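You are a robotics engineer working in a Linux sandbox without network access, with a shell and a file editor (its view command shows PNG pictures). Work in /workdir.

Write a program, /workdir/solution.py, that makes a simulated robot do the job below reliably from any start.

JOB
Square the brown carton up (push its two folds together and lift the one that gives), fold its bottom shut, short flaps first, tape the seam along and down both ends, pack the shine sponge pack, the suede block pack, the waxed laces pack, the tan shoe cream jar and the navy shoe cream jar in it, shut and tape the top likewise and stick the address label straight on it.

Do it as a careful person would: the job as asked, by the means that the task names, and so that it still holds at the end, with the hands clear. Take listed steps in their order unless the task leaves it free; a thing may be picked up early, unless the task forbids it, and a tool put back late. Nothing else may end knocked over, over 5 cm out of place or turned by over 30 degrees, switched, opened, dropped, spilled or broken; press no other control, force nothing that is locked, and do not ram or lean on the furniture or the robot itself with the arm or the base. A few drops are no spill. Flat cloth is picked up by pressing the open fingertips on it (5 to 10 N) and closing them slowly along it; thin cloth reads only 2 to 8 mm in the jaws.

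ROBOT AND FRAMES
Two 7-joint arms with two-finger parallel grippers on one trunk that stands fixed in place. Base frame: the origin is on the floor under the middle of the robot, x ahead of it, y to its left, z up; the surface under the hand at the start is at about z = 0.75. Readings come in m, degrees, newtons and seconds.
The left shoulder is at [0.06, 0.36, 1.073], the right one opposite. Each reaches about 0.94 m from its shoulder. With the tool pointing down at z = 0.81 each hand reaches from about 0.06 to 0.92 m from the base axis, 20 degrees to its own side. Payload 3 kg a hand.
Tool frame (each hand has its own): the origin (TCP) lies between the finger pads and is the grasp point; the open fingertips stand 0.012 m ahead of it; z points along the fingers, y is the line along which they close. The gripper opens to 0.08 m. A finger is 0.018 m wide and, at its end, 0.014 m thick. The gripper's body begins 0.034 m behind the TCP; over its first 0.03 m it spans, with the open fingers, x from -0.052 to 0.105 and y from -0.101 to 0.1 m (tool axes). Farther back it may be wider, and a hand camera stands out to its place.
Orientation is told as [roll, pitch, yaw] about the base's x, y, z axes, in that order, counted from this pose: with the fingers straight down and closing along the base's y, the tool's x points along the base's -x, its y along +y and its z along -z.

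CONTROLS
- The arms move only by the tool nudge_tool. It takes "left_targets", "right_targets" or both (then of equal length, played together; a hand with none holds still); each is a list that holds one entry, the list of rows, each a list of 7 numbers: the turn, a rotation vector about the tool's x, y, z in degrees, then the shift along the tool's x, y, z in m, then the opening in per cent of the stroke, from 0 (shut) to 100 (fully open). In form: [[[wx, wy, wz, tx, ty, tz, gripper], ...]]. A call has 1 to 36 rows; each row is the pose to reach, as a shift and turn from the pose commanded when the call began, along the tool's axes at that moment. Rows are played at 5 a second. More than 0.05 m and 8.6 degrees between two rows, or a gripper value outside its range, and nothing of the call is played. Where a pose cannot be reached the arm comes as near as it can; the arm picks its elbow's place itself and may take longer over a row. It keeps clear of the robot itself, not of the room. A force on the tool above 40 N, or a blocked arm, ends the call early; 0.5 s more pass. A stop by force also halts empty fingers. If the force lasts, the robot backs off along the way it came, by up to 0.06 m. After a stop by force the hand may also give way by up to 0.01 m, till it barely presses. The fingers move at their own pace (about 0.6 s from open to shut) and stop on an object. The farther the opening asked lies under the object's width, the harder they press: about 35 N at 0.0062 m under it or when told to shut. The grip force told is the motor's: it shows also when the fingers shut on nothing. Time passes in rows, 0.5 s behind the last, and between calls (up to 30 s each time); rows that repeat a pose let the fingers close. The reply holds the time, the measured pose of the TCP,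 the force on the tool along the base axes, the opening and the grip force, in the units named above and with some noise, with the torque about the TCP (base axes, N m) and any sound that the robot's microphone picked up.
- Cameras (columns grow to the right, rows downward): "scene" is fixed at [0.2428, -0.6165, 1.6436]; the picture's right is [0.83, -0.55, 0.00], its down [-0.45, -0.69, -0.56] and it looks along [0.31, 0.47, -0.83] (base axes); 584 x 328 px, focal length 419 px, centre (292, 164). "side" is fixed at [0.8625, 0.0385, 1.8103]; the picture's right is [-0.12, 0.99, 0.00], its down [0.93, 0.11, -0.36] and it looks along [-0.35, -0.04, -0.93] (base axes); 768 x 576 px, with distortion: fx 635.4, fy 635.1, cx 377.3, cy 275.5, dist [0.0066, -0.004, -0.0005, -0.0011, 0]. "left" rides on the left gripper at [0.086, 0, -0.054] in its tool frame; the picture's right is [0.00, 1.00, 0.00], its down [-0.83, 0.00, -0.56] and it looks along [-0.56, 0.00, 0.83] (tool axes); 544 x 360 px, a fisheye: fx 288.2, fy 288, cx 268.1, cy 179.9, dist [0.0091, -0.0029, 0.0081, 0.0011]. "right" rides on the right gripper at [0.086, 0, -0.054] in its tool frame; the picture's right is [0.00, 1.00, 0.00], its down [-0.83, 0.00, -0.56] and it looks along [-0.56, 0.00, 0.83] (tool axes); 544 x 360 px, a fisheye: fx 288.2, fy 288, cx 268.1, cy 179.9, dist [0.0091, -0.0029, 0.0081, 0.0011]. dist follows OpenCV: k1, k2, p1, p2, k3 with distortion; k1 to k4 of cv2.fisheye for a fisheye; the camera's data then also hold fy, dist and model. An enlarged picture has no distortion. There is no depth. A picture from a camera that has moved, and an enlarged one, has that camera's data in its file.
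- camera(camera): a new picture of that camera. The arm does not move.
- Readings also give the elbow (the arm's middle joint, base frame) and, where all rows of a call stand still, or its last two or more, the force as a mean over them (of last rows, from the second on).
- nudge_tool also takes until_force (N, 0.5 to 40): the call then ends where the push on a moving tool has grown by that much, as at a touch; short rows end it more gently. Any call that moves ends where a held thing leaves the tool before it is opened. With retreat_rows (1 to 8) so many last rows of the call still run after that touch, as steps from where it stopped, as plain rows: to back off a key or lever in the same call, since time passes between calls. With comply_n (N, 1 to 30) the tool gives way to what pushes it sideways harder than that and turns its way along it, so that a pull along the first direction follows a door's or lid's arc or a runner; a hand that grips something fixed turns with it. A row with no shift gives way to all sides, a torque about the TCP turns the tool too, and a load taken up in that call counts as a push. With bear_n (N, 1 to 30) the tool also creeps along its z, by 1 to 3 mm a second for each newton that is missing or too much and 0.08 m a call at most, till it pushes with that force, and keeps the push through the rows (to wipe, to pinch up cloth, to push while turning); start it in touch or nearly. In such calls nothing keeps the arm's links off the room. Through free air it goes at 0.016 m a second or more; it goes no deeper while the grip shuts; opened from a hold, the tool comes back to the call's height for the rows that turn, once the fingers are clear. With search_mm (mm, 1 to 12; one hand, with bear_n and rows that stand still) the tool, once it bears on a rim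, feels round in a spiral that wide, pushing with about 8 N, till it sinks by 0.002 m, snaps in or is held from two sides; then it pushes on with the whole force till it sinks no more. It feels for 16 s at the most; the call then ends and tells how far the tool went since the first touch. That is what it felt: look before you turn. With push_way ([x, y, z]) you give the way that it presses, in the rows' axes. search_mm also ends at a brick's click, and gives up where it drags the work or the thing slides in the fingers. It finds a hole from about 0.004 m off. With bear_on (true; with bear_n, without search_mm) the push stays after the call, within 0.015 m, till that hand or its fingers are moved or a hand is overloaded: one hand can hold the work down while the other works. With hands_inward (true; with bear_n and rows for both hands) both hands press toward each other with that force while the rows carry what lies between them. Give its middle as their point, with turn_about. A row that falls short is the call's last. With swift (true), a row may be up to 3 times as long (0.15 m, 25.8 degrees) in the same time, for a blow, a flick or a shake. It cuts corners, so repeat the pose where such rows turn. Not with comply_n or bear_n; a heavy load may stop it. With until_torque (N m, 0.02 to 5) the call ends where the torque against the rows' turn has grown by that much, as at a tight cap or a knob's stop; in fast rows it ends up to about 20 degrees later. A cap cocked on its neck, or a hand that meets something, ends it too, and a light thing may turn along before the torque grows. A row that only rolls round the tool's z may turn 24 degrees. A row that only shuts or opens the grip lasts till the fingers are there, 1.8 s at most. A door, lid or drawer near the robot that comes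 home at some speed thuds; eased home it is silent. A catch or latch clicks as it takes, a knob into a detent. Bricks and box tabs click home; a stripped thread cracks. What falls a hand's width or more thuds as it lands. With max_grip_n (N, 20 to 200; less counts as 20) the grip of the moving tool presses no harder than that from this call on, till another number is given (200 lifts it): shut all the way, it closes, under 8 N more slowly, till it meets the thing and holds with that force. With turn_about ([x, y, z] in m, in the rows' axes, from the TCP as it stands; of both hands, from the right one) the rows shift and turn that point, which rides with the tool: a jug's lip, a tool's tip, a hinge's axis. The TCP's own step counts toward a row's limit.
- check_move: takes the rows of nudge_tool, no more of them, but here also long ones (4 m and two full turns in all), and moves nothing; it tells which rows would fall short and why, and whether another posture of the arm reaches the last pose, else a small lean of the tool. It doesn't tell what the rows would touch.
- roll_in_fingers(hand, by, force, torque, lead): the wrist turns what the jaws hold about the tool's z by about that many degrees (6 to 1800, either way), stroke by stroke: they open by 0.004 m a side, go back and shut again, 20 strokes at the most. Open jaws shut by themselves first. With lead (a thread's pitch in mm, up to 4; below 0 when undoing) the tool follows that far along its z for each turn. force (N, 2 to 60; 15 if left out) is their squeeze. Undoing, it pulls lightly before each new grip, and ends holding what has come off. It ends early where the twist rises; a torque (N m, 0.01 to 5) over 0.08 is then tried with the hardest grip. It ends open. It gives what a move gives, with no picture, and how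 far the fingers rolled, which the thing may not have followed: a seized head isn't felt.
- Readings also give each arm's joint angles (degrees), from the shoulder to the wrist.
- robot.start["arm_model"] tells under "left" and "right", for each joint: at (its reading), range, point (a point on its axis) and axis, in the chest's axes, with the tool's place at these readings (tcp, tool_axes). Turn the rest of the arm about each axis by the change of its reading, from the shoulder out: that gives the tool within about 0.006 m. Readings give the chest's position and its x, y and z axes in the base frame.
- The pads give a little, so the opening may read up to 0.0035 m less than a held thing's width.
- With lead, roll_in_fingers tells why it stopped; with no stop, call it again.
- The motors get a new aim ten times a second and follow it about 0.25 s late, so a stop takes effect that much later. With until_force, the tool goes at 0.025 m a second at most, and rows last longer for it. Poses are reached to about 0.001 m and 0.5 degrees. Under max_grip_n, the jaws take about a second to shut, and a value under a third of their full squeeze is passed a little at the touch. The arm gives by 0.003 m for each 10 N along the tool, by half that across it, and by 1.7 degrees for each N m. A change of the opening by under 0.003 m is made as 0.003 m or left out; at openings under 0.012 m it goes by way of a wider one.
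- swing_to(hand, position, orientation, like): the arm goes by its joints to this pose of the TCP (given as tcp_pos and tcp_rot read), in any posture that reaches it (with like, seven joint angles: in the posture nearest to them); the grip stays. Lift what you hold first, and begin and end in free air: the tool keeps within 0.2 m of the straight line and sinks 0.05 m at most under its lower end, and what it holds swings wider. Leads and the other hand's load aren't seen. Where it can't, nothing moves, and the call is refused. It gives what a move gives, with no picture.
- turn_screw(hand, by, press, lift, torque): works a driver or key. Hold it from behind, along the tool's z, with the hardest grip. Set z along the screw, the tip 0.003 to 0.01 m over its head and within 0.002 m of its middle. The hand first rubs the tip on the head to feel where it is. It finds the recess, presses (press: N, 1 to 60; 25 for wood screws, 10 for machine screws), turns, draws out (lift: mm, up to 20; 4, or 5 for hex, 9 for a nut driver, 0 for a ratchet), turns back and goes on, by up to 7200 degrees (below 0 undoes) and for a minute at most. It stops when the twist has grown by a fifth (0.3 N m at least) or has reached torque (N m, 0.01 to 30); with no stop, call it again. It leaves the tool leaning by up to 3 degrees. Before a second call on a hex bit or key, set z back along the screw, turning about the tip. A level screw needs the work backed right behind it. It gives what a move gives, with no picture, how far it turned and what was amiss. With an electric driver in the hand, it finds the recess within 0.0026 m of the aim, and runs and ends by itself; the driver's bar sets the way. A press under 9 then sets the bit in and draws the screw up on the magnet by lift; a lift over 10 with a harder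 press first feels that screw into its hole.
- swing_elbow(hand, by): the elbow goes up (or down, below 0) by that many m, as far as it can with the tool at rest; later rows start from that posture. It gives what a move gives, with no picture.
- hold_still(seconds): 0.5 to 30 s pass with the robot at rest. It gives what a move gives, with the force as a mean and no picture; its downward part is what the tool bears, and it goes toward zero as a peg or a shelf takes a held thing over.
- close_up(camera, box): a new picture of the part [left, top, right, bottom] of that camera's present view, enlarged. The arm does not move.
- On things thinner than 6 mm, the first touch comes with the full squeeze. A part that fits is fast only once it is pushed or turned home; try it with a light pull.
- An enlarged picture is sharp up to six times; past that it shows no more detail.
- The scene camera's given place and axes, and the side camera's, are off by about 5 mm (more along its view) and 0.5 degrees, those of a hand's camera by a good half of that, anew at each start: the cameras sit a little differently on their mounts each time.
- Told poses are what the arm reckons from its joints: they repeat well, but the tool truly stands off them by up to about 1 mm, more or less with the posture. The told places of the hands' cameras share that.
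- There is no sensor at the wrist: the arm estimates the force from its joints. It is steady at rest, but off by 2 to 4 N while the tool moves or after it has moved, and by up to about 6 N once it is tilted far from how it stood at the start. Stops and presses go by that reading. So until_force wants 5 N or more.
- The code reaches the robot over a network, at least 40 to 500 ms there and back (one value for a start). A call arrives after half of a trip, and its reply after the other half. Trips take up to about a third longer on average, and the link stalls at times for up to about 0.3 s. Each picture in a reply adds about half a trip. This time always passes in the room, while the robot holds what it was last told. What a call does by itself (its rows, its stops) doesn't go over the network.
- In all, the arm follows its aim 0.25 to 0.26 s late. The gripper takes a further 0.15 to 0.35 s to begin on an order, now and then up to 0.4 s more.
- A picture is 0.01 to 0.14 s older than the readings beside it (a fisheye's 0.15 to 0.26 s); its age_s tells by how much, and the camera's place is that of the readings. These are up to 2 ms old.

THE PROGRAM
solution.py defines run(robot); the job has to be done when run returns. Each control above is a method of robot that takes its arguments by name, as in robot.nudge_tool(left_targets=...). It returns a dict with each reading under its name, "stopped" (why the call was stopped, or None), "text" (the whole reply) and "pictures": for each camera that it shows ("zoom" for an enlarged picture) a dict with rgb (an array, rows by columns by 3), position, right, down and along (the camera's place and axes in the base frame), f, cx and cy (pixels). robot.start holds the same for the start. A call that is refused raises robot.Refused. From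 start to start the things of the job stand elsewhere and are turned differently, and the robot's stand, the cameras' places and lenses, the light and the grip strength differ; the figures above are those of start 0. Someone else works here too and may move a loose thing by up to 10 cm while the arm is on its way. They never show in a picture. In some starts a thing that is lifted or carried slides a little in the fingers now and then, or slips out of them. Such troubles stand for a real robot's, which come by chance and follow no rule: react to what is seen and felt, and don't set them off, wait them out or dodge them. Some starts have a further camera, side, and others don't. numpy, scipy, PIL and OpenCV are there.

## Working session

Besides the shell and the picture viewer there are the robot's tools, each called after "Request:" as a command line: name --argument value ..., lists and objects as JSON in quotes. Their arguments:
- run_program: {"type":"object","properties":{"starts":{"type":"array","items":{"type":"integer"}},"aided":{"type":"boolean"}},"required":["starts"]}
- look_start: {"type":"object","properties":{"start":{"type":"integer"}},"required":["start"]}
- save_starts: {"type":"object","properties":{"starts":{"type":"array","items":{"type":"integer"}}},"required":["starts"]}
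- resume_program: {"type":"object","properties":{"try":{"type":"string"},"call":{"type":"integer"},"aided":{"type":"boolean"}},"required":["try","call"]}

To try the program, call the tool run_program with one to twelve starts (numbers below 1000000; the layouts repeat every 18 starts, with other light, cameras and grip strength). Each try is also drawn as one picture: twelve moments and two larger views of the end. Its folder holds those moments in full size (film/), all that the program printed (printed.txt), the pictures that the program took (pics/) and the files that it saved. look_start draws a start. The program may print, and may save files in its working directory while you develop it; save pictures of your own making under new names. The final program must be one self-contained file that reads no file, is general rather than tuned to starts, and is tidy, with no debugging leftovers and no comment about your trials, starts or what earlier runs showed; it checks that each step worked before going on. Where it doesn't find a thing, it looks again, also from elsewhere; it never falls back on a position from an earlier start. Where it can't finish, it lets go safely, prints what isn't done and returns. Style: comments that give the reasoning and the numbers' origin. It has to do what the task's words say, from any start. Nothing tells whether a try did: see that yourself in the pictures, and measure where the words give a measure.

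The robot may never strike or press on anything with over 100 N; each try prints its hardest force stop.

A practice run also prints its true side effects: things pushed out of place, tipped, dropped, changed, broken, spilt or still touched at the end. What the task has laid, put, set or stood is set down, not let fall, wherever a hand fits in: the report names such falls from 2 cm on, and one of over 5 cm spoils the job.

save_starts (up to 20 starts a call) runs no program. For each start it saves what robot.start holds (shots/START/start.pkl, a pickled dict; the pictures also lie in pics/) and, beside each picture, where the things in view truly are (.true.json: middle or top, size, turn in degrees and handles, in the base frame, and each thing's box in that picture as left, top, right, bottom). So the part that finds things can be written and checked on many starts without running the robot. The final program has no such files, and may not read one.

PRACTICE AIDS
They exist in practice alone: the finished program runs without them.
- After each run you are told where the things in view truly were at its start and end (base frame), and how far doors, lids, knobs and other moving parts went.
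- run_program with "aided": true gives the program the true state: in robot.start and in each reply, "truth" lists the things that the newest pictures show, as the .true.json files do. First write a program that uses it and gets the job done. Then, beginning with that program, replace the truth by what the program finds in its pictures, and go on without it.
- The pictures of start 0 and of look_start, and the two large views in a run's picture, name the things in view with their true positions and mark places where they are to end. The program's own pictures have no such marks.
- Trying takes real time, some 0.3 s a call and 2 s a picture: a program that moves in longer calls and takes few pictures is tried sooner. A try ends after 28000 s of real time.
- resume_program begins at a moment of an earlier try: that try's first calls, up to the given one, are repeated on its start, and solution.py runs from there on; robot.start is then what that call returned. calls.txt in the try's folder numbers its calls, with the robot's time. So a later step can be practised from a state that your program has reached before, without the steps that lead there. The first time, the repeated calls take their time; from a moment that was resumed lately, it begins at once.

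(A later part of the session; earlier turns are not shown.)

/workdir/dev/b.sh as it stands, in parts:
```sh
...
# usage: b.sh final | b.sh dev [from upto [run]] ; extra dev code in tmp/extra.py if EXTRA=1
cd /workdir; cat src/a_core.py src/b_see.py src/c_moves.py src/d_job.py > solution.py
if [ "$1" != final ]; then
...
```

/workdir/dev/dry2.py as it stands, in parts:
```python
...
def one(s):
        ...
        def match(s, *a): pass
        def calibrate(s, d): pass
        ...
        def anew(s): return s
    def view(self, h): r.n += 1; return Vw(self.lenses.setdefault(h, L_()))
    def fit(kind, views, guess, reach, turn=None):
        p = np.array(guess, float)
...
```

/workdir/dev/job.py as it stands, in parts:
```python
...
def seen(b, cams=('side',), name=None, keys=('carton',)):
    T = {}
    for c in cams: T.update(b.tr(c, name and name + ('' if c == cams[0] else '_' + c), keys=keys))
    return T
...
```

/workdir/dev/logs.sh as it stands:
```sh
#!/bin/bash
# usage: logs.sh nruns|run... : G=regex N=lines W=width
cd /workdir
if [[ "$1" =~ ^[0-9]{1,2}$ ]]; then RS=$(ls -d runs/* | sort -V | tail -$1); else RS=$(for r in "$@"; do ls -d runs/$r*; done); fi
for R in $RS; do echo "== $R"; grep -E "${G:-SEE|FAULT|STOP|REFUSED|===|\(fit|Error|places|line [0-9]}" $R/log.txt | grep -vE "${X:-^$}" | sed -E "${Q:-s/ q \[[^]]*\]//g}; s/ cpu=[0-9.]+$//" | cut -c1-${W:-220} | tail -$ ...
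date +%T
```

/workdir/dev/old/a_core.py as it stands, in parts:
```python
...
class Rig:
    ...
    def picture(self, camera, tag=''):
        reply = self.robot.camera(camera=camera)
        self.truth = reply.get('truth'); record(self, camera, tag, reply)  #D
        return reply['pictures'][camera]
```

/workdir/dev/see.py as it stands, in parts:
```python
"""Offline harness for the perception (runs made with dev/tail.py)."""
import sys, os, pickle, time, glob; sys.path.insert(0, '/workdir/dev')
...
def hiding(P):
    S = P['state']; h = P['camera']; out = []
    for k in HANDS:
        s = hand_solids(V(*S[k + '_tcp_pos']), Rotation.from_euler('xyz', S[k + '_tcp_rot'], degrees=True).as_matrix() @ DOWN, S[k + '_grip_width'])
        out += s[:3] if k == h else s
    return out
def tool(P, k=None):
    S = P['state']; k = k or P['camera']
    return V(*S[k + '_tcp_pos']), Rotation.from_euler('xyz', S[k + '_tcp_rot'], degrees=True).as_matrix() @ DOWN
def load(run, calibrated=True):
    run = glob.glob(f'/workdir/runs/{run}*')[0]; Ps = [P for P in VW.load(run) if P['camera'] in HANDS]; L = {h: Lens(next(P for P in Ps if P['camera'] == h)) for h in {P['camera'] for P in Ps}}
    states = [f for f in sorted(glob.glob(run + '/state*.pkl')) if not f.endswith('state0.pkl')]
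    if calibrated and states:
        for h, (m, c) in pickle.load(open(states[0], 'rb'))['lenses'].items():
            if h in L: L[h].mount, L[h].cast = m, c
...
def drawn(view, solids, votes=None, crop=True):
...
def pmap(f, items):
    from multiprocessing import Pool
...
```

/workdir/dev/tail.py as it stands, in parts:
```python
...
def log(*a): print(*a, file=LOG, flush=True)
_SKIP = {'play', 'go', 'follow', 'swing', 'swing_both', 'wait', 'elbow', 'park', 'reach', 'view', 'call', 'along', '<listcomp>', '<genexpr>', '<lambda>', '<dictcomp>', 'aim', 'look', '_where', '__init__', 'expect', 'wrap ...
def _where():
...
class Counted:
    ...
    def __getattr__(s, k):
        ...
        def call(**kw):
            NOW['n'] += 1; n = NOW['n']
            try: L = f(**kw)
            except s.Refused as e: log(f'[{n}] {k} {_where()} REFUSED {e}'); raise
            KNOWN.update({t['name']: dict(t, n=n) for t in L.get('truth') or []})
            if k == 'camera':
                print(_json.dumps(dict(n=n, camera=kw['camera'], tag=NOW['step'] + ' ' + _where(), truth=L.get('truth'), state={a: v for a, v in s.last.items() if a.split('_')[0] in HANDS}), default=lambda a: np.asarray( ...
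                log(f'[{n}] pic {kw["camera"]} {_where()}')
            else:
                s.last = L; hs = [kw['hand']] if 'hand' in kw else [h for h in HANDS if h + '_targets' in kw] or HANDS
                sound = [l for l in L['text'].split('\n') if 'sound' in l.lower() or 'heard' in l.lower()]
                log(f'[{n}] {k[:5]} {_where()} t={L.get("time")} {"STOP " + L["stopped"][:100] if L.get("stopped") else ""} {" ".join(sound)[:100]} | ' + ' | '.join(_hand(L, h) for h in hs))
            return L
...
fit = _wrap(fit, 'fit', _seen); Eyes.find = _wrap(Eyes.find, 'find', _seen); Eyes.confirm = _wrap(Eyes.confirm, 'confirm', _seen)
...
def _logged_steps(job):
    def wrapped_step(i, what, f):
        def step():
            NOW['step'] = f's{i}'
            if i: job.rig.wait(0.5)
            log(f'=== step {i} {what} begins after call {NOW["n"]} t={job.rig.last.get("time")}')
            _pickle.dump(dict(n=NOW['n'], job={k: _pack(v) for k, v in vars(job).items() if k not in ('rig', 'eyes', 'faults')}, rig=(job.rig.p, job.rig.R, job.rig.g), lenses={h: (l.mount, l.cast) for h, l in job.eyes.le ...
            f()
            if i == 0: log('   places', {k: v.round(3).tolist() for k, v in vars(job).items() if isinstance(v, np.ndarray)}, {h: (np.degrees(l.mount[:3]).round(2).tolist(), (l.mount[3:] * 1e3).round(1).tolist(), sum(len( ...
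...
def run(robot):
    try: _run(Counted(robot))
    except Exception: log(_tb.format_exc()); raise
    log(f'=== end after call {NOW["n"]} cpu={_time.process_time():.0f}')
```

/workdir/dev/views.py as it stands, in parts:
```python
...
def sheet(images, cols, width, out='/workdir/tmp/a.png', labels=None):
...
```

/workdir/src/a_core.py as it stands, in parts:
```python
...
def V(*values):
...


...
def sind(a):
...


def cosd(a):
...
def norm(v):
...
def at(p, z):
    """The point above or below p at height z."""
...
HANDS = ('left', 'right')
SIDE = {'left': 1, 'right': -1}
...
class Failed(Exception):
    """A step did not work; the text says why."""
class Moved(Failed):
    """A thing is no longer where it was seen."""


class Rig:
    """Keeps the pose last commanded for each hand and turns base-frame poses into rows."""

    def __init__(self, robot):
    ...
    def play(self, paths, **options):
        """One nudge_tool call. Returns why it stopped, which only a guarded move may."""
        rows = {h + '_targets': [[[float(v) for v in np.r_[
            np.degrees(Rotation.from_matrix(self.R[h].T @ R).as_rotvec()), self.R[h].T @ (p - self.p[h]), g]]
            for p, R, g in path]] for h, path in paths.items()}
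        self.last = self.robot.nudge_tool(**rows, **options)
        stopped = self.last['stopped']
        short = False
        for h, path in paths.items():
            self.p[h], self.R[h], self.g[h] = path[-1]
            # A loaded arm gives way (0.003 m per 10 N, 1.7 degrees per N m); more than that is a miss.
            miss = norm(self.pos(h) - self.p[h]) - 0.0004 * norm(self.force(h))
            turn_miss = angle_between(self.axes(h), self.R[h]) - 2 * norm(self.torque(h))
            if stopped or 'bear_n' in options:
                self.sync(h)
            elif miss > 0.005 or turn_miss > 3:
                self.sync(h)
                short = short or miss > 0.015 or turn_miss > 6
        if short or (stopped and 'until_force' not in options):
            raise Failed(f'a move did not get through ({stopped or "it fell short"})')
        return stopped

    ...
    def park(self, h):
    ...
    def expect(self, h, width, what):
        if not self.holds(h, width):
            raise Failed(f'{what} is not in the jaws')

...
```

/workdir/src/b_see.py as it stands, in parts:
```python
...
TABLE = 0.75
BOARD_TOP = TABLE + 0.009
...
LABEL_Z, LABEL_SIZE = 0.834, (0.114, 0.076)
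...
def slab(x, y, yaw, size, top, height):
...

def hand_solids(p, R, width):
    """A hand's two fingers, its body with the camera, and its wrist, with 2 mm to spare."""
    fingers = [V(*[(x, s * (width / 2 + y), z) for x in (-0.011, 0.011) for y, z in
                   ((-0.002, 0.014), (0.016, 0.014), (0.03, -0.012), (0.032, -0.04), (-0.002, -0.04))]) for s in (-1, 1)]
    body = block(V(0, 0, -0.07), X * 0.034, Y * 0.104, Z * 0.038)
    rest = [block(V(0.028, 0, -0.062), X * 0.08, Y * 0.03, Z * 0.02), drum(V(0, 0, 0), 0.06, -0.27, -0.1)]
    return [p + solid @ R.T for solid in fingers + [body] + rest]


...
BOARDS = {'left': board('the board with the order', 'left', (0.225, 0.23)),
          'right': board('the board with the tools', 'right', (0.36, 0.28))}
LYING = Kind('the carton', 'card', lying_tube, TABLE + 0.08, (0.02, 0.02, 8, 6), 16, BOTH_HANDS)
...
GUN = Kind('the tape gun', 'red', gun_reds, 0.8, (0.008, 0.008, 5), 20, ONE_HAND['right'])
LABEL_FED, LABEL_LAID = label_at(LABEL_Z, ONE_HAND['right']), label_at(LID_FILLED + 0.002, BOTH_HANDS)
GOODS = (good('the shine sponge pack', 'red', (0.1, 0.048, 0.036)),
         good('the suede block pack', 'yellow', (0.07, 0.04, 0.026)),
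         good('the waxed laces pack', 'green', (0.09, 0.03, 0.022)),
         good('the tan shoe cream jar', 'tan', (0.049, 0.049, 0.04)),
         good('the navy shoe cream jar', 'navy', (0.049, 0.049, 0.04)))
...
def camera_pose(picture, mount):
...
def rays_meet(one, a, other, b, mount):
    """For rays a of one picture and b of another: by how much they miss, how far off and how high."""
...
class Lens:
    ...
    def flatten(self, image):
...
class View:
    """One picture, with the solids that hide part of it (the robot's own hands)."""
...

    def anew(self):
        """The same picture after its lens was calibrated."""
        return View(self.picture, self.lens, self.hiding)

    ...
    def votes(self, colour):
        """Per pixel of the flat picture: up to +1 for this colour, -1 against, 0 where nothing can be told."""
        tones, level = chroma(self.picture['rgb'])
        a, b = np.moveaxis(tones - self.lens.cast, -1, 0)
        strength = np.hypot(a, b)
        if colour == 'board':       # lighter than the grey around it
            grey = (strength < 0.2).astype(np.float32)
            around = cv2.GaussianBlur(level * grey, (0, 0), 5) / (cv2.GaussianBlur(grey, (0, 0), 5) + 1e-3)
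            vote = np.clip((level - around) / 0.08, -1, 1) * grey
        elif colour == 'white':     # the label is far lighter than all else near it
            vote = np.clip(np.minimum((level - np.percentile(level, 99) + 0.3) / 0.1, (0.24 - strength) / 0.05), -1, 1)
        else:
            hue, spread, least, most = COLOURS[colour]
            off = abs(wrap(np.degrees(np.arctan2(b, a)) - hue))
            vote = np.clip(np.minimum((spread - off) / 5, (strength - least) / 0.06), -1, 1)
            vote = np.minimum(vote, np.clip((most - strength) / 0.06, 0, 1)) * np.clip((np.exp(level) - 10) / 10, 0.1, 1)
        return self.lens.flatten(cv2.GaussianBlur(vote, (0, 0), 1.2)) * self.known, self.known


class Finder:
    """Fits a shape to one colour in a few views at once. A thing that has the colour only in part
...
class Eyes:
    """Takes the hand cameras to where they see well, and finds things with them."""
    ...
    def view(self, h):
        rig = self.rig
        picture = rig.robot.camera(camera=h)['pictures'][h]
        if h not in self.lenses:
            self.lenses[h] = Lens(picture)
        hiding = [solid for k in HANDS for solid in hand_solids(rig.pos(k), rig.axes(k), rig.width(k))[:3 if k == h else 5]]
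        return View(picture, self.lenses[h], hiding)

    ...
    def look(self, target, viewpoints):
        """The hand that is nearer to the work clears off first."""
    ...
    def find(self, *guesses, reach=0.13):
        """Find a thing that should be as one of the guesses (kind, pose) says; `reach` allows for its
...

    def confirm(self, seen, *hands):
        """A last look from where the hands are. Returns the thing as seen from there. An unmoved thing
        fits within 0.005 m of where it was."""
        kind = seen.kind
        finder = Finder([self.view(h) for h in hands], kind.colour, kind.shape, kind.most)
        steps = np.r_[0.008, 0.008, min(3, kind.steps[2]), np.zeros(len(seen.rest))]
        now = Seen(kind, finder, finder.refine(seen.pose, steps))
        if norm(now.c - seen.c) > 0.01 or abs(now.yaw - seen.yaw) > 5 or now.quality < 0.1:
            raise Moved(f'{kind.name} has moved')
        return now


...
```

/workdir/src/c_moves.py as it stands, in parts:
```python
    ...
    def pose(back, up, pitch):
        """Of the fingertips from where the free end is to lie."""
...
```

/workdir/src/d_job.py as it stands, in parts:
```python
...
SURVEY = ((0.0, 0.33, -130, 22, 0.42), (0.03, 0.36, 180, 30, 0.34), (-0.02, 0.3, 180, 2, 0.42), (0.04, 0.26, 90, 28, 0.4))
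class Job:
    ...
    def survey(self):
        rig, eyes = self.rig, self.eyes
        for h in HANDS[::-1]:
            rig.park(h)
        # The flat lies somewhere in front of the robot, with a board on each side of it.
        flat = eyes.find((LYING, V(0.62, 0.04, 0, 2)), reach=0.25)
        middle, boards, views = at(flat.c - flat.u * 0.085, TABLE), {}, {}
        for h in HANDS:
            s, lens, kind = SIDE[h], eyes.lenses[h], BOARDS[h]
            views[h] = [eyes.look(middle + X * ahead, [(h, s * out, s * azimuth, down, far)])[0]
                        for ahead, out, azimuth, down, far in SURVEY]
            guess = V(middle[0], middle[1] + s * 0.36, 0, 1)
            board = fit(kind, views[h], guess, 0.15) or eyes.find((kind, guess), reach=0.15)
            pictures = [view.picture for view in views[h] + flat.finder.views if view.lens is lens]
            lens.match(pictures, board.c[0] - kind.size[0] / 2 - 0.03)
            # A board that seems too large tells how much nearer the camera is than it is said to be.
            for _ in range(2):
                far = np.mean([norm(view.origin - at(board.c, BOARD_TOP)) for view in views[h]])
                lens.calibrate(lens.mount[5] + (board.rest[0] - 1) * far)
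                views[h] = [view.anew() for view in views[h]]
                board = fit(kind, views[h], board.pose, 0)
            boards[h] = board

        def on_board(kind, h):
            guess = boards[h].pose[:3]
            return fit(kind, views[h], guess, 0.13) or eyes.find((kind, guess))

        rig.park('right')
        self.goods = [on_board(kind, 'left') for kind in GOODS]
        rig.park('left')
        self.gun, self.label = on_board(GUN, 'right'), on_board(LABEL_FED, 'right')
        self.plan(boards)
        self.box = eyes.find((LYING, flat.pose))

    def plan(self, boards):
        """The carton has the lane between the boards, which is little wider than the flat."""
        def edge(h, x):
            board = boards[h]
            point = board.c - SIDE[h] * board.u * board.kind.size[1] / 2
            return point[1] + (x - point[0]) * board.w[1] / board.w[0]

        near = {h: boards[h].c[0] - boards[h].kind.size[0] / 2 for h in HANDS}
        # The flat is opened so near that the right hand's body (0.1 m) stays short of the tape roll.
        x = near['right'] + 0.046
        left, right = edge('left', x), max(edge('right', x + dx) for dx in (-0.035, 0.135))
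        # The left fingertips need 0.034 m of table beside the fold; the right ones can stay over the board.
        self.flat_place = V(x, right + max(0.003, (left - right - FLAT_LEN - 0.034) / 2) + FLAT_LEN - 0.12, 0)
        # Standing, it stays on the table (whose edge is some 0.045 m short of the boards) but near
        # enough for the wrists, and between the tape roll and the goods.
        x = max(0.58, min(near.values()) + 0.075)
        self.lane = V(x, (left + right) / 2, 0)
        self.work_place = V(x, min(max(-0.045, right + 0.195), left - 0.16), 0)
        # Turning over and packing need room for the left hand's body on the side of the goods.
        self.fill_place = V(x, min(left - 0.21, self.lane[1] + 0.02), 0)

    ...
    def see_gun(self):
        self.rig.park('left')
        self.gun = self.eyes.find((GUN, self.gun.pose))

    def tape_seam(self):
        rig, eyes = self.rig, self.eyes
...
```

View /workdir/tmp/a.png

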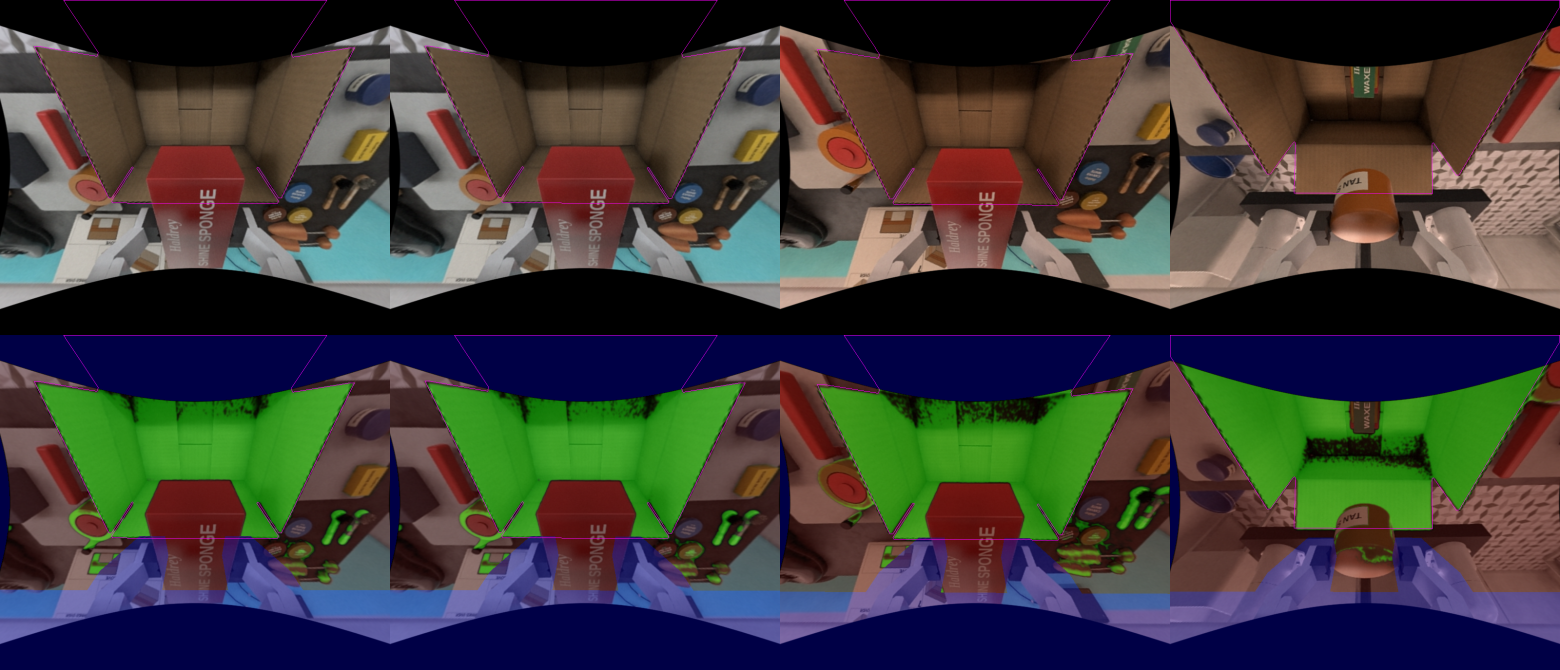

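```bash
cd /workdir; python3 - <<'EOF'
import re
def sub(f, a, b, n=1):
    s=open(f).read(); assert s.count(a)>=1, (f,a); assert n==0 or s.count(a)==n,(f,a,s.count(a)); open(f,'w').write(s.replace(a,b))
A,B,C,D=['src/'+n+'.py' for n in ('a_core','b_see','c_moves','d_job')]
sub(A,'''    """A thing is no longer where it was seen."""
''','''    """A thing is no longer where it was seen."""


class Dropped(Failed):
    """A thing has slipped out of the jaws."""
''')
sub(A,'''        if short or (stopped and''','''        if stopped and 'left the tool' in stopped:
            raise Dropped('a thing slipped out of the jaws')
        if short or (stopped and''')
sub(A,'''            raise Failed(f'{what} is not in the jaws')''','''            raise Dropped(f'{what} is not in the jaws')''')
sub(B,'''    def anew(self):
        """The same picture after its lens was calibrated."""
        return View(self.picture, self.lens, self.hiding)''','''    def anew(self, hiding=()):
        """The same picture with the lens as it is calibrated now, and more that hides part of it."""
        return View(self.picture, self.lens, self.hiding + list(hiding))''')
sub(B,'''        strength = np.hypot(a, b)
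        if colour == 'board':       # lighter than the grey around it
            grey = (strength < 0.2).astype(np.float32)
''','''        strength, known = np.hypot(a, b), self.known
        if colour == 'board':       # lighter than the grey around it; coloured things tell nothing
            grey = (strength < 0.2).astype(np.float32)
            known = known * self.lens.flatten(grey)
''')
sub(B,"vote = np.clip((level - around) / 0.08, -1, 1) * grey","vote = np.clip((level - around) / 0.08, -1, 1) * grey")
sub(B,"(0, 0), 1.2)) * self.known, self.known","(0, 0), 1.2)) * self.known, known")
sub(B,'''    def confirm(self, seen, *hands):
        """A last look from where the hands are. Returns the thing as seen from there. An unmoved thing
        fits within 0.005 m of where it was."""
        kind = seen.kind
        finder = Finder([self.view(h) for h in hands], kind.colour, kind.shape, kind.most)''','''    def confirm(self, seen, *hands, held=()):
        """A last look from where the hands are, past the solids that they hold. Returns the thing as
        seen from there. An unmoved thing fits within 0.005 m of where it was."""
        kind = seen.kind
        finder = Finder([self.view(h, held) for h in hands], kind.colour, kind.shape, kind.most)''')
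sub(B,'''    def view(self, h):
        rig = self.rig''','''    def view(self, h, held=()):
        rig = self.rig''')
sub(B,"return View(picture, self.lenses[h], hiding)","return View(picture, self.lenses[h], hiding + list(held))")
sub(B,'''def hand_solids(''','''def feeder(label):
    """The feeder with the label that sticks out of it, and 0.01 m to spare."""
    return slab(*(label.c + label.w * 0.015)[:2], label.yaw, (0.165, 0.14), LABEL_Z + 0.005, LABEL_Z - BOARD_TOP)


def hand_solids(''')
s=open(D).read()
i,j=s.index("        middle, boards, views = at("), s.index("    def plan(self, boards):")
s=s[:i]+'''        middle, boards, views = at(flat.c - flat.u * 0.085, TABLE), {}, {}

        def on_board(kind, h, guess):
            return fit(kind, views[h], guess, 0.15) or eyes.find((kind, guess), reach=0.15)

        for h in HANDS:
            s, lens = SIDE[h], eyes.lenses[h]
            views[h] = [eyes.look(middle + X * ahead, [(h, s * out, s * azimuth, down, far)])[0]
                        for ahead, out, azimuth, down, far in SURVEY]
            lens.match([view.picture for view in views[h] + flat.finder.views if view.lens is lens], middle[0] - 0.17)
            lens.calibrate(0)
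            views[h] = [view.anew() for view in views[h]]
            guess, hiding = V(middle[0], middle[1] + s * 0.36, 0, 1), []
            if h == 'right':        # the feeder stands before that board's edge
                hiding = [feeder(on_board(LABEL_FED, h, guess[:3] - Y * 0.08))]
            # A board that seems too large tells how much nearer the camera is than it is said to be.
            board = fit(BOARDS[h], [view.anew(hiding) for view in views[h]], guess, 0.15) or eyes.find((BOARDS[h], guess))
            far = np.mean([norm(view.origin - at(board.c, BOARD_TOP)) for view in board.finder.views])
            lens.calibrate(np.clip((board.rest[0] - 1) * far, -0.007, 0.007))
            views[h], boards[h] = [view.anew() for view in views[h]], board
            rig.park(h)
        self.goods = [on_board(kind, 'left', boards['left'].pose[:3]) for kind in GOODS]
        self.gun, self.label = (on_board(kind, 'right', boards['right'].pose[:3]) for kind in (GUN, LABEL_FED))
        self.plan(boards)
        self.box = eyes.find((LYING, flat.pose))

'''+s[j:]
open(D,'w').write(s)
sub(D,'''        self.gun = self.eyes.find((GUN, self.gun.pose))
''','''        self.gun = self.eyes.find((GUN, self.gun.pose))
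        self.label = fit(LABEL_FED, self.gun.finder.views, self.label.pose, 0.13) or self.label
''')
sub('dev/tail.py','''t={L.get("time")} {"STOP''','''t={L.get("time")} {"SLOW %.0fs " % (_time.time() - t0) if _time.time() - t0 > 60 else ""}{"STOP''')
sub('dev/tail.py',"NOW['n'] += 1; n = NOW['n']","NOW['n'] += 1; n = NOW['n']; t0 = _time.time()")
sub('dev/tail.py',"""log(f'[{n}] pic {kw["camera"]} {_where()}')""","""log(f'[{n}] pic {kw["camera"]} {_where()} {"SLOW %.0fs " % (_time.time() - t0) if _time.time() - t0 > 60 else ""}')""")
sub('dev/tail.py',"""t={job.rig.last.get("time")}')""","""t={job.rig.last.get("time")} {_time.strftime("%T")}')""")
sub('dev/tail.py',"""cpu={_time.process_time():.0f}')""","""cpu {_time.process_time():.0f} {_time.strftime("%T")}')""")
sub('dev/tail.py',"'expect', 'wrapped'}","'expect', 'wrapped', '_failed', 'find', 'see_box', 'achieve', 'release', 'rise'}")
sub('dev/logs.sh',"SEE|FAULT","SEE|SLOW|FAULT")
EOF
cat > tmp/q3.py <<'EOF'
exec(open('/workdir/dev/see.py').read())
RUNS = ['057_start22', '057_start29', '057_start34', '058_start37', '058_start52', '058_start32', '058_start40', '058_start23', '058_start48','062_start100','062_start101','062_start102']
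def one(run):
    W=load(run,False); W=[v for v in W.values() if v.picture['tag'] in ('overview','survey') or v.picture['tag'].startswith('s0')][:10]
    T={}; [T.update(v.picture['T']) for v in W]
    first=[next(v for v in W if v.picture['camera']==h) for h in HANDS]
    flat=fit(LYING,first,V(.62,.04,0,2),.25); middle=at(flat.c-flat.u*.085,TABLE); out=f'{run} flat q={flat.quality:.2f}'
    for h in HANDS:
        mine=[v for v in W if v.picture['camera']==h]; lens=mine[0].lens; s=SIDE[h]
        lens.match([v.picture for v in mine], middle[0]-.17); lens.calibrate(0); vs=[v.anew() for v in mine[1:]]
        guess,hid=V(middle[0],middle[1]+s*.36,0,1),[]
        if h=='right':
            lab=fit(LABEL_FED,vs,guess[:3]-Y*.08,.15); hid=[feeder(lab)]; out+=f' lab q={lab.quality:.2f}'
        b=fit(BOARDS[h],[v.anew(hid) for v in vs],guess,.15); far=np.mean([norm(v.origin-at(b.c,BOARD_TOP)) for v in vs])
        lens.calibrate((b.rest[0]-1)*far); vs=[v.anew() for v in vs]
        out+=f' | {h} q={b.quality:.2f} n={sum(len(p[1]) for p in lens.pairs)} {np.degrees(lens.mount[:3]).round(1)} {(lens.mount[3:]*1e3).round(1)}'
        k,n=(LABEL_FED,'address label') if h=='right' else (GOODS[0],'shine sponge pack')
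        e=fit(k,vs[1:2],b.pose[:3],.15); out+=f' err {((e.c-T[n]["centre"])[:2]*1e3).round(1)}'
    return out
for l in pmap(one,RUNS): print(l)
EOF
time python3 tmp/q3.py
```

```text
multiprocessing.pool.RemoteTraceback: 
"""
Traceback (most recent call last):
  File "/workdir/tmp/q3.py", line 4, in one
    W=load(run,False); W=[v for v in W.values() if v.picture['tag'] in ('overview','survey') or v.picture['tag'].startswith('s0')][:10]
  File "<string>", line 20, in load
  File "<string>", line 6, in hiding
KeyError: 'state'
"""

The above exception was the direct cause of the following exception:

Traceback (most recent call last):
  File "/workdir/tmp/q3.py", line 20, in <module>
    for l in pmap(one,RUNS): print(l)
             ~~~~^^^^^^^^^^
  File "<string>", line 37, in pmap
KeyError: 'state'

real	0m17.534s
user	0m31.130s
sys	0m1.025s
```

```bash
cd /workdir; python3 - <<'EOF'
s=open('dev/see.py').read()
s=s.replace("""    S = P['state']; h = P['camera']; out = []
""","""    S = P.get('state'); h = P['camera']; out = []
    if not S:
        A = np.column_stack([P['right'], P['down'], P['along']]); C = np.column_stack([Y, V(-cosd(34), 0, -sind(34)), V(-sind(34), 0, cosd(34))]); R = A @ C.T
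        return hand_solids(P['position'] - R @ V(0.086, 0, -0.054), R, 0.08)[:3]
""")
open('dev/see.py','w').write(s)
EOF
time python3 tmp/q3.py
```

```text
057_start22 flat q=0.73 | left q=0.71 n=275 [ 0.1 -0.2 -0.3] [ 1.7 -3.9  2.3] err [-0.6 -0.6] lab q=0.72 | right q=0.71 n=251 [0.  0.3 0. ] [-0.6  0.5  2.3] err [-0.6  0.1]
057_start29 flat q=0.73 | left q=0.74 n=236 [-0.1  0.2  0.1] [-1.   2.2  0.7] err [0.8 1.2] lab q=0.74 | right q=0.14 n=280 [-0.2  0.1  0. ] [ 2.   0.9 14.4] err [-3.2  3.5]
057_start34 flat q=0.70 | left q=0.13 n=225 [-0.3 -0.1  0. ] [ 1.7  0.2 16.2] err [-387.7  330.5] lab q=0.40 | right q=0.06 n=150 [ 0.2 -0.2  1.3] [ -13.7  -12.4 1464.7] err [-752.7   29.2]
058_start37 flat q=0.69 | left q=0.74 n=587 [ 0.2 -0.1  0. ] [-1.7 -0.8 -7.9] err [1.1 0.8] lab q=0.75 | right q=0.73 n=582 [ 0.1  0.3 -0.3] [-1.   1.3 -1.9] err [-0.3  1.2]
058_start52 flat q=0.64 | left q=0.73 n=344 [ 0.3 -0.2  0. ] [ 1.5  1.6 -0.8] err [ 2.7 -1. ] lab q=0.66 | right q=0.21 n=382 [-0.3 -0.  -0.7] [-1.6  2.6 -8.1] err [-1.6 -1. ]
058_start32 flat q=0.71 | left q=0.46 n=615 [-0.5  0.7 -0.7] [-5.1  2.3 -5.5] err [7.9 0.1] lab q=0.76 | right q=0.70 n=701 [ 0.4 -0.2  0.3] [-2.2  1.8  2.2] err [-0.2 -0.2]
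058_start40 flat q=0.68 | left q=0.70 n=529 [-0.1 -0.3  0.4] [ 1.5  2.6 -3.8] err [0.3 0. ] lab q=0.72 | right q=0.71 n=593 [-0.  -0.   0.2] [ 5.   4.3 -0.2] err [-0.5 -0.2]
058_start23 flat q=0.68 | left q=0.72 n=719 [-0.2 -0.2  0.1] [-0.8 -1.9  3.6] err [-1.1 -0.1] lab q=0.75 | right q=0.71 n=696 [-0.   0.1 -0.2] [ 1.7 -0.5 -0.3] err [ 0.4 -1.2]
058_start48 flat q=0.73 | left q=0.72 n=608 [-0.3  0.2 -0.1] [-0.  -2.8  1.8] err [-0.6  0.8] lab q=0.75 | right q=0.69 n=618 [-0.   0.1 -0.3] [-1.5  1.9 -0.7] err [-2.   1.1]
062_start100 flat q=0.76 | left q=0.72 n=634 [ 0.4  0.2 -0.3] [ 0.  -0.5 -2.3] err [-1.   0.3] lab q=0.74 | right q=0.72 n=371 [-0.1 -0.   0. ] [-0.5 -0.6 -1.9] err [-1.1 -0.4]
062_start101 flat q=0.78 | left q=0.71 n=741 [0.1 0.  0.1] [ 0.2 -0.  -1.2] err [-0.9  1. ] lab q=0.75 | right q=0.73 n=322 [-0.2 -0.  -0. ] [ 0.3  1.4 -3. ] err [ 0.  -0.1]
062_start102 flat q=0.71 | left q=0.74 n=474 [ 0.1  0.  -0.3] [-2.9  0.9  1.6] err [-0.9  0.9] lab q=0.71 | right q=0.69 n=381 [-0.4  0.2 -0.3] [-0.1  3.  -6.4] err [-1.4 -0. ]
real	0m18.632s
user	0m35.824s
sys	0m0.989s
```

```bash
cd /workdir; cat > tmp/q2.py <<'EOF'
exec(open('/workdir/dev/see.py').read())
ims=[]
for run,h in (('057_start34','left'),('057_start34','right'),('058_start32','left'),('057_start29','right')):
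    W=load(run,False); W=[v for v in W.values() if v.picture['tag'] in ('overview','survey') and v.picture['camera']==h]; print(len(W), W[0].lens.cast)
    for v in W[1:3]: ims+=[drawn(v,[],None,False)[100:-100], drawn(v,[],v.votes('board'),False)[100:-100]]
VW.sheet(ims,4,390)
EOF
python3 tmp/q2.py
```

```text
4 [0.0120182 0.0295887]
4 [0.02189255 0.01667976]
5 [0.01523447 0.06830549]
4 [0.05207157 0.04224086]
```

View /workdir/tmp/a.png

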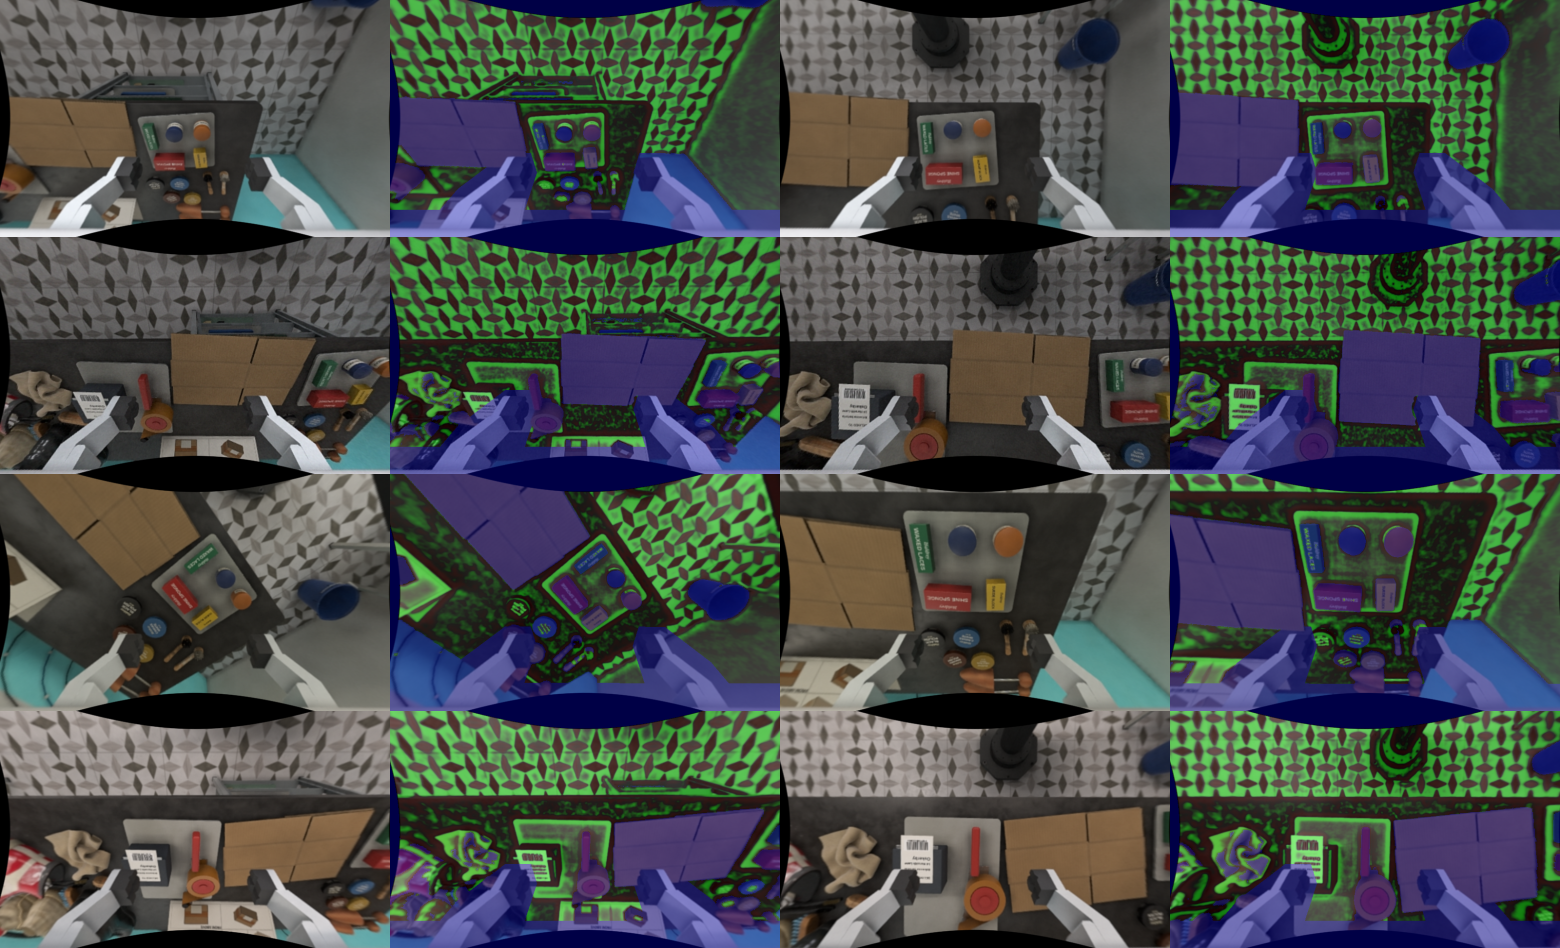

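```bash
cd /workdir; python3 - <<'EOF'
s=open('src/b_see.py').read()
i,j=s.index("            around = cv2.GaussianBlur(level * grey"), s.index("        elif colour == 'white'")
s=s[:i]+'''
            def blur(image, size):
                return cv2.GaussianBlur(image * grey, (0, 0), size) / (cv2.GaussianBlur(grey, (0, 0), size) + 1e-3)

            # The fine contrast places the edge, the coarse one leads to it; the floor's pattern must sum to 0.
            vote = np.clip((level - blur(level, 5)) / 0.08, -1, 1) + np.clip((blur(level, 3) - blur(level, 14)) / 0.3, -1, 1)
            vote = np.clip(vote - blur(vote, 25), -1, 1) * grey
'''+s[j:]
open('src/b_see.py','w').write(s)
EOF
cat > tmp/q3.py <<'EOF'
exec(open('/workdir/dev/see.py').read())
RUNS = ['058_start37', '058_start52', '058_start32', '058_start40', '058_start23', '058_start48','062_start100','062_start101','062_start102']
def one(run):
    W=load(run,False); W=[v for v in W.values() if v.picture['tag'] in ('overview','survey') or v.picture['tag'].startswith('s0')][:10]
    T={}; [T.update(v.picture['T']) for v in W]
    first=[next(v for v in W if v.picture['camera']==h) for h in HANDS]
    flat=fit(LYING,first,V(.62,.04,0,2),.25); middle=at(flat.c-flat.u*.085,TABLE); out=f'{run} flat q={flat.quality:.2f}'
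    for h in HANDS:
        mine=[v for v in W if v.picture['camera']==h]; lens=mine[0].lens; s=SIDE[h]; vs=mine[1:]
        guess,hid=V(middle[0],middle[1]+s*.36,0,1),[]
        if h=='right':
            lab=fit(LABEL_FED,vs,guess[:3]-Y*.08,.15); hid=[feeder(lab)]; out+=f' lab q={lab.quality:.2f}'
        vs=[v.anew(hid) for v in vs]
        bs=[fit(BOARDS[h],vs,guess+V(*o,0),.15) for o in ((0,0,0),(-.03,.007,3),(.04,-.02,-2))]; b=bs[0]
        out+=f'\n   {h} q0={[round(float(b.quality),2) for b in bs]}'
        lens.match([v.picture for v in mine], b.c[0]-b.kind.size[0]/2-.03); lens.calibrate(0); vs=[v.anew() for v in vs]
        b=fit(BOARDS[h],vs,b.pose,0); far=np.mean([norm(v.origin-at(b.c,BOARD_TOP)) for v in vs])
        lens.calibrate((b.rest[0]-1)*far); vs=[View(v.picture,lens,hiding(v.picture)) for v in vs]
        out+=f' q={b.quality:.2f} n={sum(len(p[1]) for p in lens.pairs)} {np.degrees(lens.mount[:3]).round(1)} {(lens.mount[3:]*1e3).round(1)}'
        k,n=(LABEL_FED,'address label') if h=='right' else (GOODS[0],'shine sponge pack')
        for v in vs:
            e=fit(k,[v],b.pose[:3],.15); out+=f' {((e.c-T[n]["centre"])[:2]*1e3).round(1)}'
    return out
for l in pmap(one,RUNS): print(l)
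EOF
time python3 tmp/q3.py
```

```text
058_start37 flat q=0.69
   left q0=[0.69, 0.68, 0.69] q=0.74 n=586 [ 0.2 -0.1  0. ] [-1.8 -0.8 -7.8] [1.4 2. ] [0.9 0.8] [1.4 1.3] [ 1.5 -0.1] lab q=0.75
   right q0=[0.73, 0.73, 0.73] q=0.74 n=582 [ 0.1  0.3 -0.3] [-1.1  1.3 -2.2] [0.3 0.8] [-0.3  1.1] [-0.   1.1] [0.2 0.8]
058_start52 flat q=0.64
   left q0=[0.74, 0.74, 0.74] q=0.74 n=328 [ 0.2 -0.1  0. ] [ 1.4  1.4 -0.6] [ 0.8 -0. ] [ 2.4 -1. ] [ 1.1 -0.5] [ 0.1 -3.5] lab q=0.40
   right q0=[0.56, 0.56, 0.55] q=0.69 n=375 [-0.3 -0.  -0.7] [-1.7  2.3 -8.6] [-1.1  1.3] [-1.7 -1.3] [ 0.8 -0.5] [ 2.1 -2.6]
058_start32 flat q=0.71
   left q0=[0.71, 0.71, 0.71] q=0.50 n=615 [-0.4  0.7 -0.7] [-4.8  2.3 -6.3] [5.2 6.6] [ 7.9 -0.1] [4.2 1.4] [-0.9 -7. ] lab q=0.63
   right q0=[0.64, 0.64, 0.64] q=0.70 n=698 [ 0.3 -0.2  0.3] [-2.2  1.7  1.8] [ 0.6 -0.9] [-0.3 -0.4] [ 0.9 -1.1] [ 0.7 -1.1]
058_start40 flat q=0.68
   left q0=[0.66, 0.66, 0.66] q=0.72 n=529 [-0.1 -0.3  0.4] [ 1.6  2.7 -3.9] [1.2 0. ] [0.6 0. ] [ 0.6 -1.2] [ 0.6 -2.1] lab q=0.62
   right q0=[0.61, 0.61, 0.61] q=0.72 n=599 [-0.  -0.   0.2] [ 5.   4.3 -0.2] [-0.9 -1.4] [-0.4 -0.3] [-0.2 -0. ] [-2.6  1.7]
058_start23 flat q=0.68
   left q0=[0.7, 0.7, 0.7] q=0.74 n=716 [-0.2 -0.2  0.1] [-0.8 -2.   3.6] [-0.6 -0.4] [-1.  -0.1] [-0.2 -0.5] [-1.1 -2.3] lab q=0.67
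   right q0=[0.66, 0.66, 0.66] q=0.71 n=697 [-0.   0.1 -0.2] [ 1.7 -0.5 -0.5] [ 0.4 -1.2] [ 0.5 -1.2] [ 0.6 -1.7] [-0.3 -0.6]
058_start48 flat q=0.73
   left q0=[0.73, 0.73, 0.73] q=0.73 n=609 [-0.3  0.2 -0.1] [ 0.1 -2.8  1.7] [0.6 1.1] [-0.8  0.9] [-1.  -0.2] [1.4 0.3] lab q=0.68
   right q0=[0.65, 0.65, 0.65] q=0.68 n=616 [-0.   0.1 -0.3] [-1.5  1.9 -0.8] [-1.4  1. ] [-2.1  1.1] [-1.3  0.8] [-0.6  0.6]
062_start100 flat q=0.76
   left q0=[0.68, 0.68, 0.68] q=0.73 n=640 [ 0.4  0.2 -0.3] [-0.1 -0.5 -2. ] [-0.5  0.2] [-1.1  0.5] [-0.6  0. ] [-0.7 -0.8] lab q=0.73
   right q0=[0.72, 0.72, 0.73] q=0.72 n=368 [-0.1 -0.   0. ] [-0.5 -0.7 -1.7] [-1.1 -0.1] [-1.  -0.2] [-1.  -0.3] [-1.7  0.6]
062_start101 flat q=0.78
   left q0=[0.72, 0.72, 0.72] q=0.72 n=738 [0.1 0.  0.1] [ 0.2 -0.  -1.2] [-0.   0.6] [-0.9  0.8] [-0.3  0.4] [0.3 0.3] lab q=0.68
   right q0=[0.7, 0.69, 0.7] q=0.74 n=322 [-0.2 -0.  -0. ] [ 0.2  1.5 -3.9] [ 0.4 -1.1] [ 0.2 -0.6] [ 1.  -0.7] [ 0.  -0.1]
062_start102 flat q=0.71
   left q0=[0.68, 0.68, 0.68] q=0.75 n=474 [ 0.1  0.  -0.3] [-2.9  0.8  1.9] [-0.5  0.5] [-1.   0.9] [-0.4  0.6] [-0.7  0.1] lab q=0.49
   right q0=[0.49, 0.49, 0.49] q=0.68 n=380 [-0.4  0.2 -0.3] [-0.2  2.9 -6.6] [-1.  -0.3] [-1.6 -0.2] [-0.9 -0.3] [ 0.1 -0.9]
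real	0m28.485s
user	0m50.935s
sys	0m0.481s
```

```bash
cd /workdir; cat > tmp/q4.py <<'EOF'
exec(open('/workdir/dev/see.py').read())
W=load('058_start32',False); mine=[v for v in W.values() if v.picture['tag'] in ('overview','survey') and v.picture['camera']=='left']; lens=mine[0].lens
print(mine[1].picture['T']['order board'])
for beyond in (0.55,0.54,0.53,0.5):
  lens.pairs=[]; lens.mount[:]=0; lens.match([v.picture for v in mine], beyond); lens.calibrate(0); print(beyond, np.degrees(lens.mount[:3]).round(2),(lens.mount[3:]*1e3).round(1))
lens.pairs=[]; lens.mount[:]=0; lens.match([v.picture for v in mine], 0.555); lens.calibrate(0)
im=np.zeros((600,1200,3),np.uint8)
for k,m in enumerate((np.zeros(6),lens.mount)):
  for pr in lens.pairs:
    gap,far,z=rays_meet(*pr,m); p,A=camera_pose(pr[0],m); P=p+(pr[1]@A.T)*far[:,None]; e=gap/far
    print(pr[0]['n'],pr[2]['n'],len(e),np.round(np.percentile(e,(25,50,75))*1e3,1) if len(e) else '')
    for q,ee in zip(P,e): cv2.circle(im,(int(k*600+300-(q[1]-.3)*600),int(550-(q[0]-.4)*600)),2,(0,255,0) if abs(ee)<.0015 else (255,255,0) if abs(ee)<0.004 else (255,0,0),-1)
  print()
VW.sheet([im],1,1200)
EOF
python3 tmp/q4.py
```

```text
{'name': 'order board', 'centre': [0.698, 0.265, 0.754], 'size': [0.23, 0.225, 0.009], 'yaw': -91.0, 'tilt': 0, 'foot_top_z': [0.75, 0.759]}
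0.55 [-0.59  1.01 -0.76] [-7.2  1.9  0. ]
0.54 [-0.59  1.01 -0.75] [-7.2  1.8  0. ]
0.53 [-0.59  1.01 -0.75] [-7.2  1.8  0. ]
0.5 [-0.59  1.01 -0.75] [-7.2  1.8  0. ]
4 8 39 [1.2 3.8 6.5]
4 10 51 [-1.2  0.1  2.5]
4 12 37 [0.1 2.3 4.4]
4 14 15 [0.3 1.9 4. ]
8 10 72 [-3.  -1.5 -0.1]
8 12 111 [5.7 7.  8. ]
8 14 59 [-2.3 -0.4  0.4]
10 12 86 [-9.6 -7.3 -5.8]
10 14 71 [-5.9 -4.9 -3.7]
12 14 75 [-7.2 -6.5 -5.8]

4 8 39 [-0.4  3.6  8.9]
4 10 51 [-1.8  1.1  4. ]
4 12 37 [-3.7 -1.   3.4]
4 14 15 [-5.3 -2.8  2.3]
8 10 72 [-0.8  1.4  4.9]
8 12 111 [-0.2  1.   2.4]
8 14 59 [-2.8 -0.   1.3]
10 12 86 [-6.1 -4.5 -2.6]
10 14 71 [-8.4 -6.8 -4.7]
12 14 75 [-1.6 -0.1  1.1]
```

```bash
cd /workdir; cat > tmp/q4.py <<'EOF'
exec(open('/workdir/dev/see.py').read())
for run in ('058_start32','058_start52','062_start100','062_start102'):
  W=load(run,False)
  print(run,[k for k in next(iter(W.values())).picture.keys()])
  for n,v in list(W.items())[:14]:
    P=v.picture; p,R=tool(P); print(n,P['camera'],P['tag'],P.get('age_s'),((P['position']-p-R@Eyes.CAMERA_AT)*1e3).round(1), np.round(P['state'][P['camera']+'_joint angles']))
EOF
python3 tmp/q4.py | cut -c1-220 | head -32; head -22 runs/058_start32/calls.txt | cut -c1-150
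```

```text
058_start32 ['position', 'right', 'down', 'along', 'f', 'cx', 'cy', 'fy', 'dist', 'model', 'age_s', 'rgb', 'n', 'camera', 'tag', 'truth', 'state', 'file', 'T']
4 left overview 0.233 [-0.2  0.  -0. ] [-72.  38. 109. 112. -29.  94.  31.]
6 right overview 0.199 [ 0.4 -0.8 -1.5] [-72.  38. 109. 112. -30.  94.  31.]
8 left survey 0.24 [-0.3  0.   0.1] [-43.  45.  76.  90. -32.  81.  86.]
10 left survey 0.238 [-0.3 -0.1 -0.1] [-54.  49.  77. 103. -48.  75.  36.]
12 left survey 0.246 [-0.7  0.4 -0.1] [-20.  54.  64.  56. -35. 114.  28.]
14 left survey 0.246 [-0.2  0.1 -0.1] [-34.  51.  66.  74. -52.  85. -61.]
16 right survey 0.192 [ 0.4 -0.9 -1.6] [-58.  40.  75.  94. -28.  81.  70.]
18 right survey 0.2 [ 0.1 -0.5 -1.5] [-67.  45.  74. 103. -45.  73.  21.]
20 right survey 0.202 [ 0.2 -0.3 -1.1] [-35.  48.  60.  63. -34. 112.  17.]
22 right survey 0.195 [ 0.4 -0.7 -1.9] [-46.  49.  64.  75. -49.  82. -74.]
25 left flat 0.236 [-0.6  0.4 -0.1] [-36.  38.  81.  97. -38.  77.  -1.]
26 right flat 0.196 [-0.  -1.1 -1.7] [-65.  38.  94. 109. -38.  75. -12.]
32 left hover slide 0.251 [-0.5  0.3  0.2] [ -2.  75.  50.  55. -63.  57. -51.]
33 right hover slide 0.188 [ 0.4 -0.9 -1.6] [-21.  66.  52.  79. -69.  52. -36.]
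058_start52 ['position', 'right', 'down', 'along', 'f', 'cx', 'cy', 'fy', 'dist', 'model', 'age_s', 'rgb', 'n', 'camera', 'tag', 'truth', 'state', 'file', 'T']
4 left overview 0.214 [-0.2 -0.6  0. ] [-72.  38. 109. 112. -29.  94.  31.]
6 right overview 0.196 [ 0.1  0.6 -2. ] [-72.  38. 109. 112. -30.  94.  31.]
8 left survey 0.204 [-0.1 -0.3  0.2] [-46.  40.  81. 101. -28.  74.  91.]
10 left survey 0.215 [ 0.1 -0.3  0. ] [-56.  45.  81. 113. -46.  71.  44.]
12 left survey 0.199 [-0.2 -0.3 -0. ] [-17.  52.  62.  60. -28. 114.  34.]
14 left survey 0.192 [ 0.   0.2 -0.3] [-39.  46.  72.  89. -50.  82. -52.]
16 right survey 0.188 [ 0.2  1.2 -2.2] [-79.  38.  86. 107. -28.  79.  66.]
18 right survey 0.175 [ 0.2  0.6 -2.4] [-83.  46.  82. 113. -49.  73.  18.]
20 right survey 0.182 [ 0.7  1.  -1.7] [-33.  53.  58.  52. -37. 123.  11.]
22 right survey 0.169 [ 0.6  0.5 -2.2] [-64.  47.  74.  90. -52.  80. -74.]
25 left flat 0.205 [-0.2  0.3  0.3] [-33.  38.  85. 101. -39.  76.   8.]
26 right flat 0.197 [ 0.3  0.7 -2.1] [-86.  41. 109. 122. -39.  75. -14.]
32 left hover slide 0.206 [-0.1 -0.1 -0.2] [  0.  72.  51.  62. -59.  62. -42.]
33 right hover slide 0.175 [ 0.4  0.4 -2. ] [-33.  61.  56.  93. -65.  54. -42.]
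062_start100 ['position', 'right', 'down', 'along', 'f', 'cx', 'cy', 'fy', 'dist', 'model', 'age_s', 'rgb', 'n', 'camera', 'tag', 'truth', 'state', 'file', 'T']
5 left s0 find:723 0.203 [ 0.1 -0.4  0. ] [-80.  42. 118. 122. -36.  81.  -2.]
1 4.1 s swing_to
2 8.2 s swing_to
3 10.0 s swing_to
4 10.1 s camera
5 11.7 s swing_to
6 11.8 s camera
7 13.9 s swing_to
8 13.9 s camera
9 15.9 s swing_to
10 16.0 s camera
11 18.1 s swing_to
12 18.2 s camera
13 21.1 s swing_to
14 21.1 s camera
15 22.9 s swing_to
16 23.0 s camera
17 25.0 s swing_to
18 25.1 s camera
19 27.0 s swing_to
20 27.1 s camera
21 30.1 s swing_to
22 30.1 s camera
```

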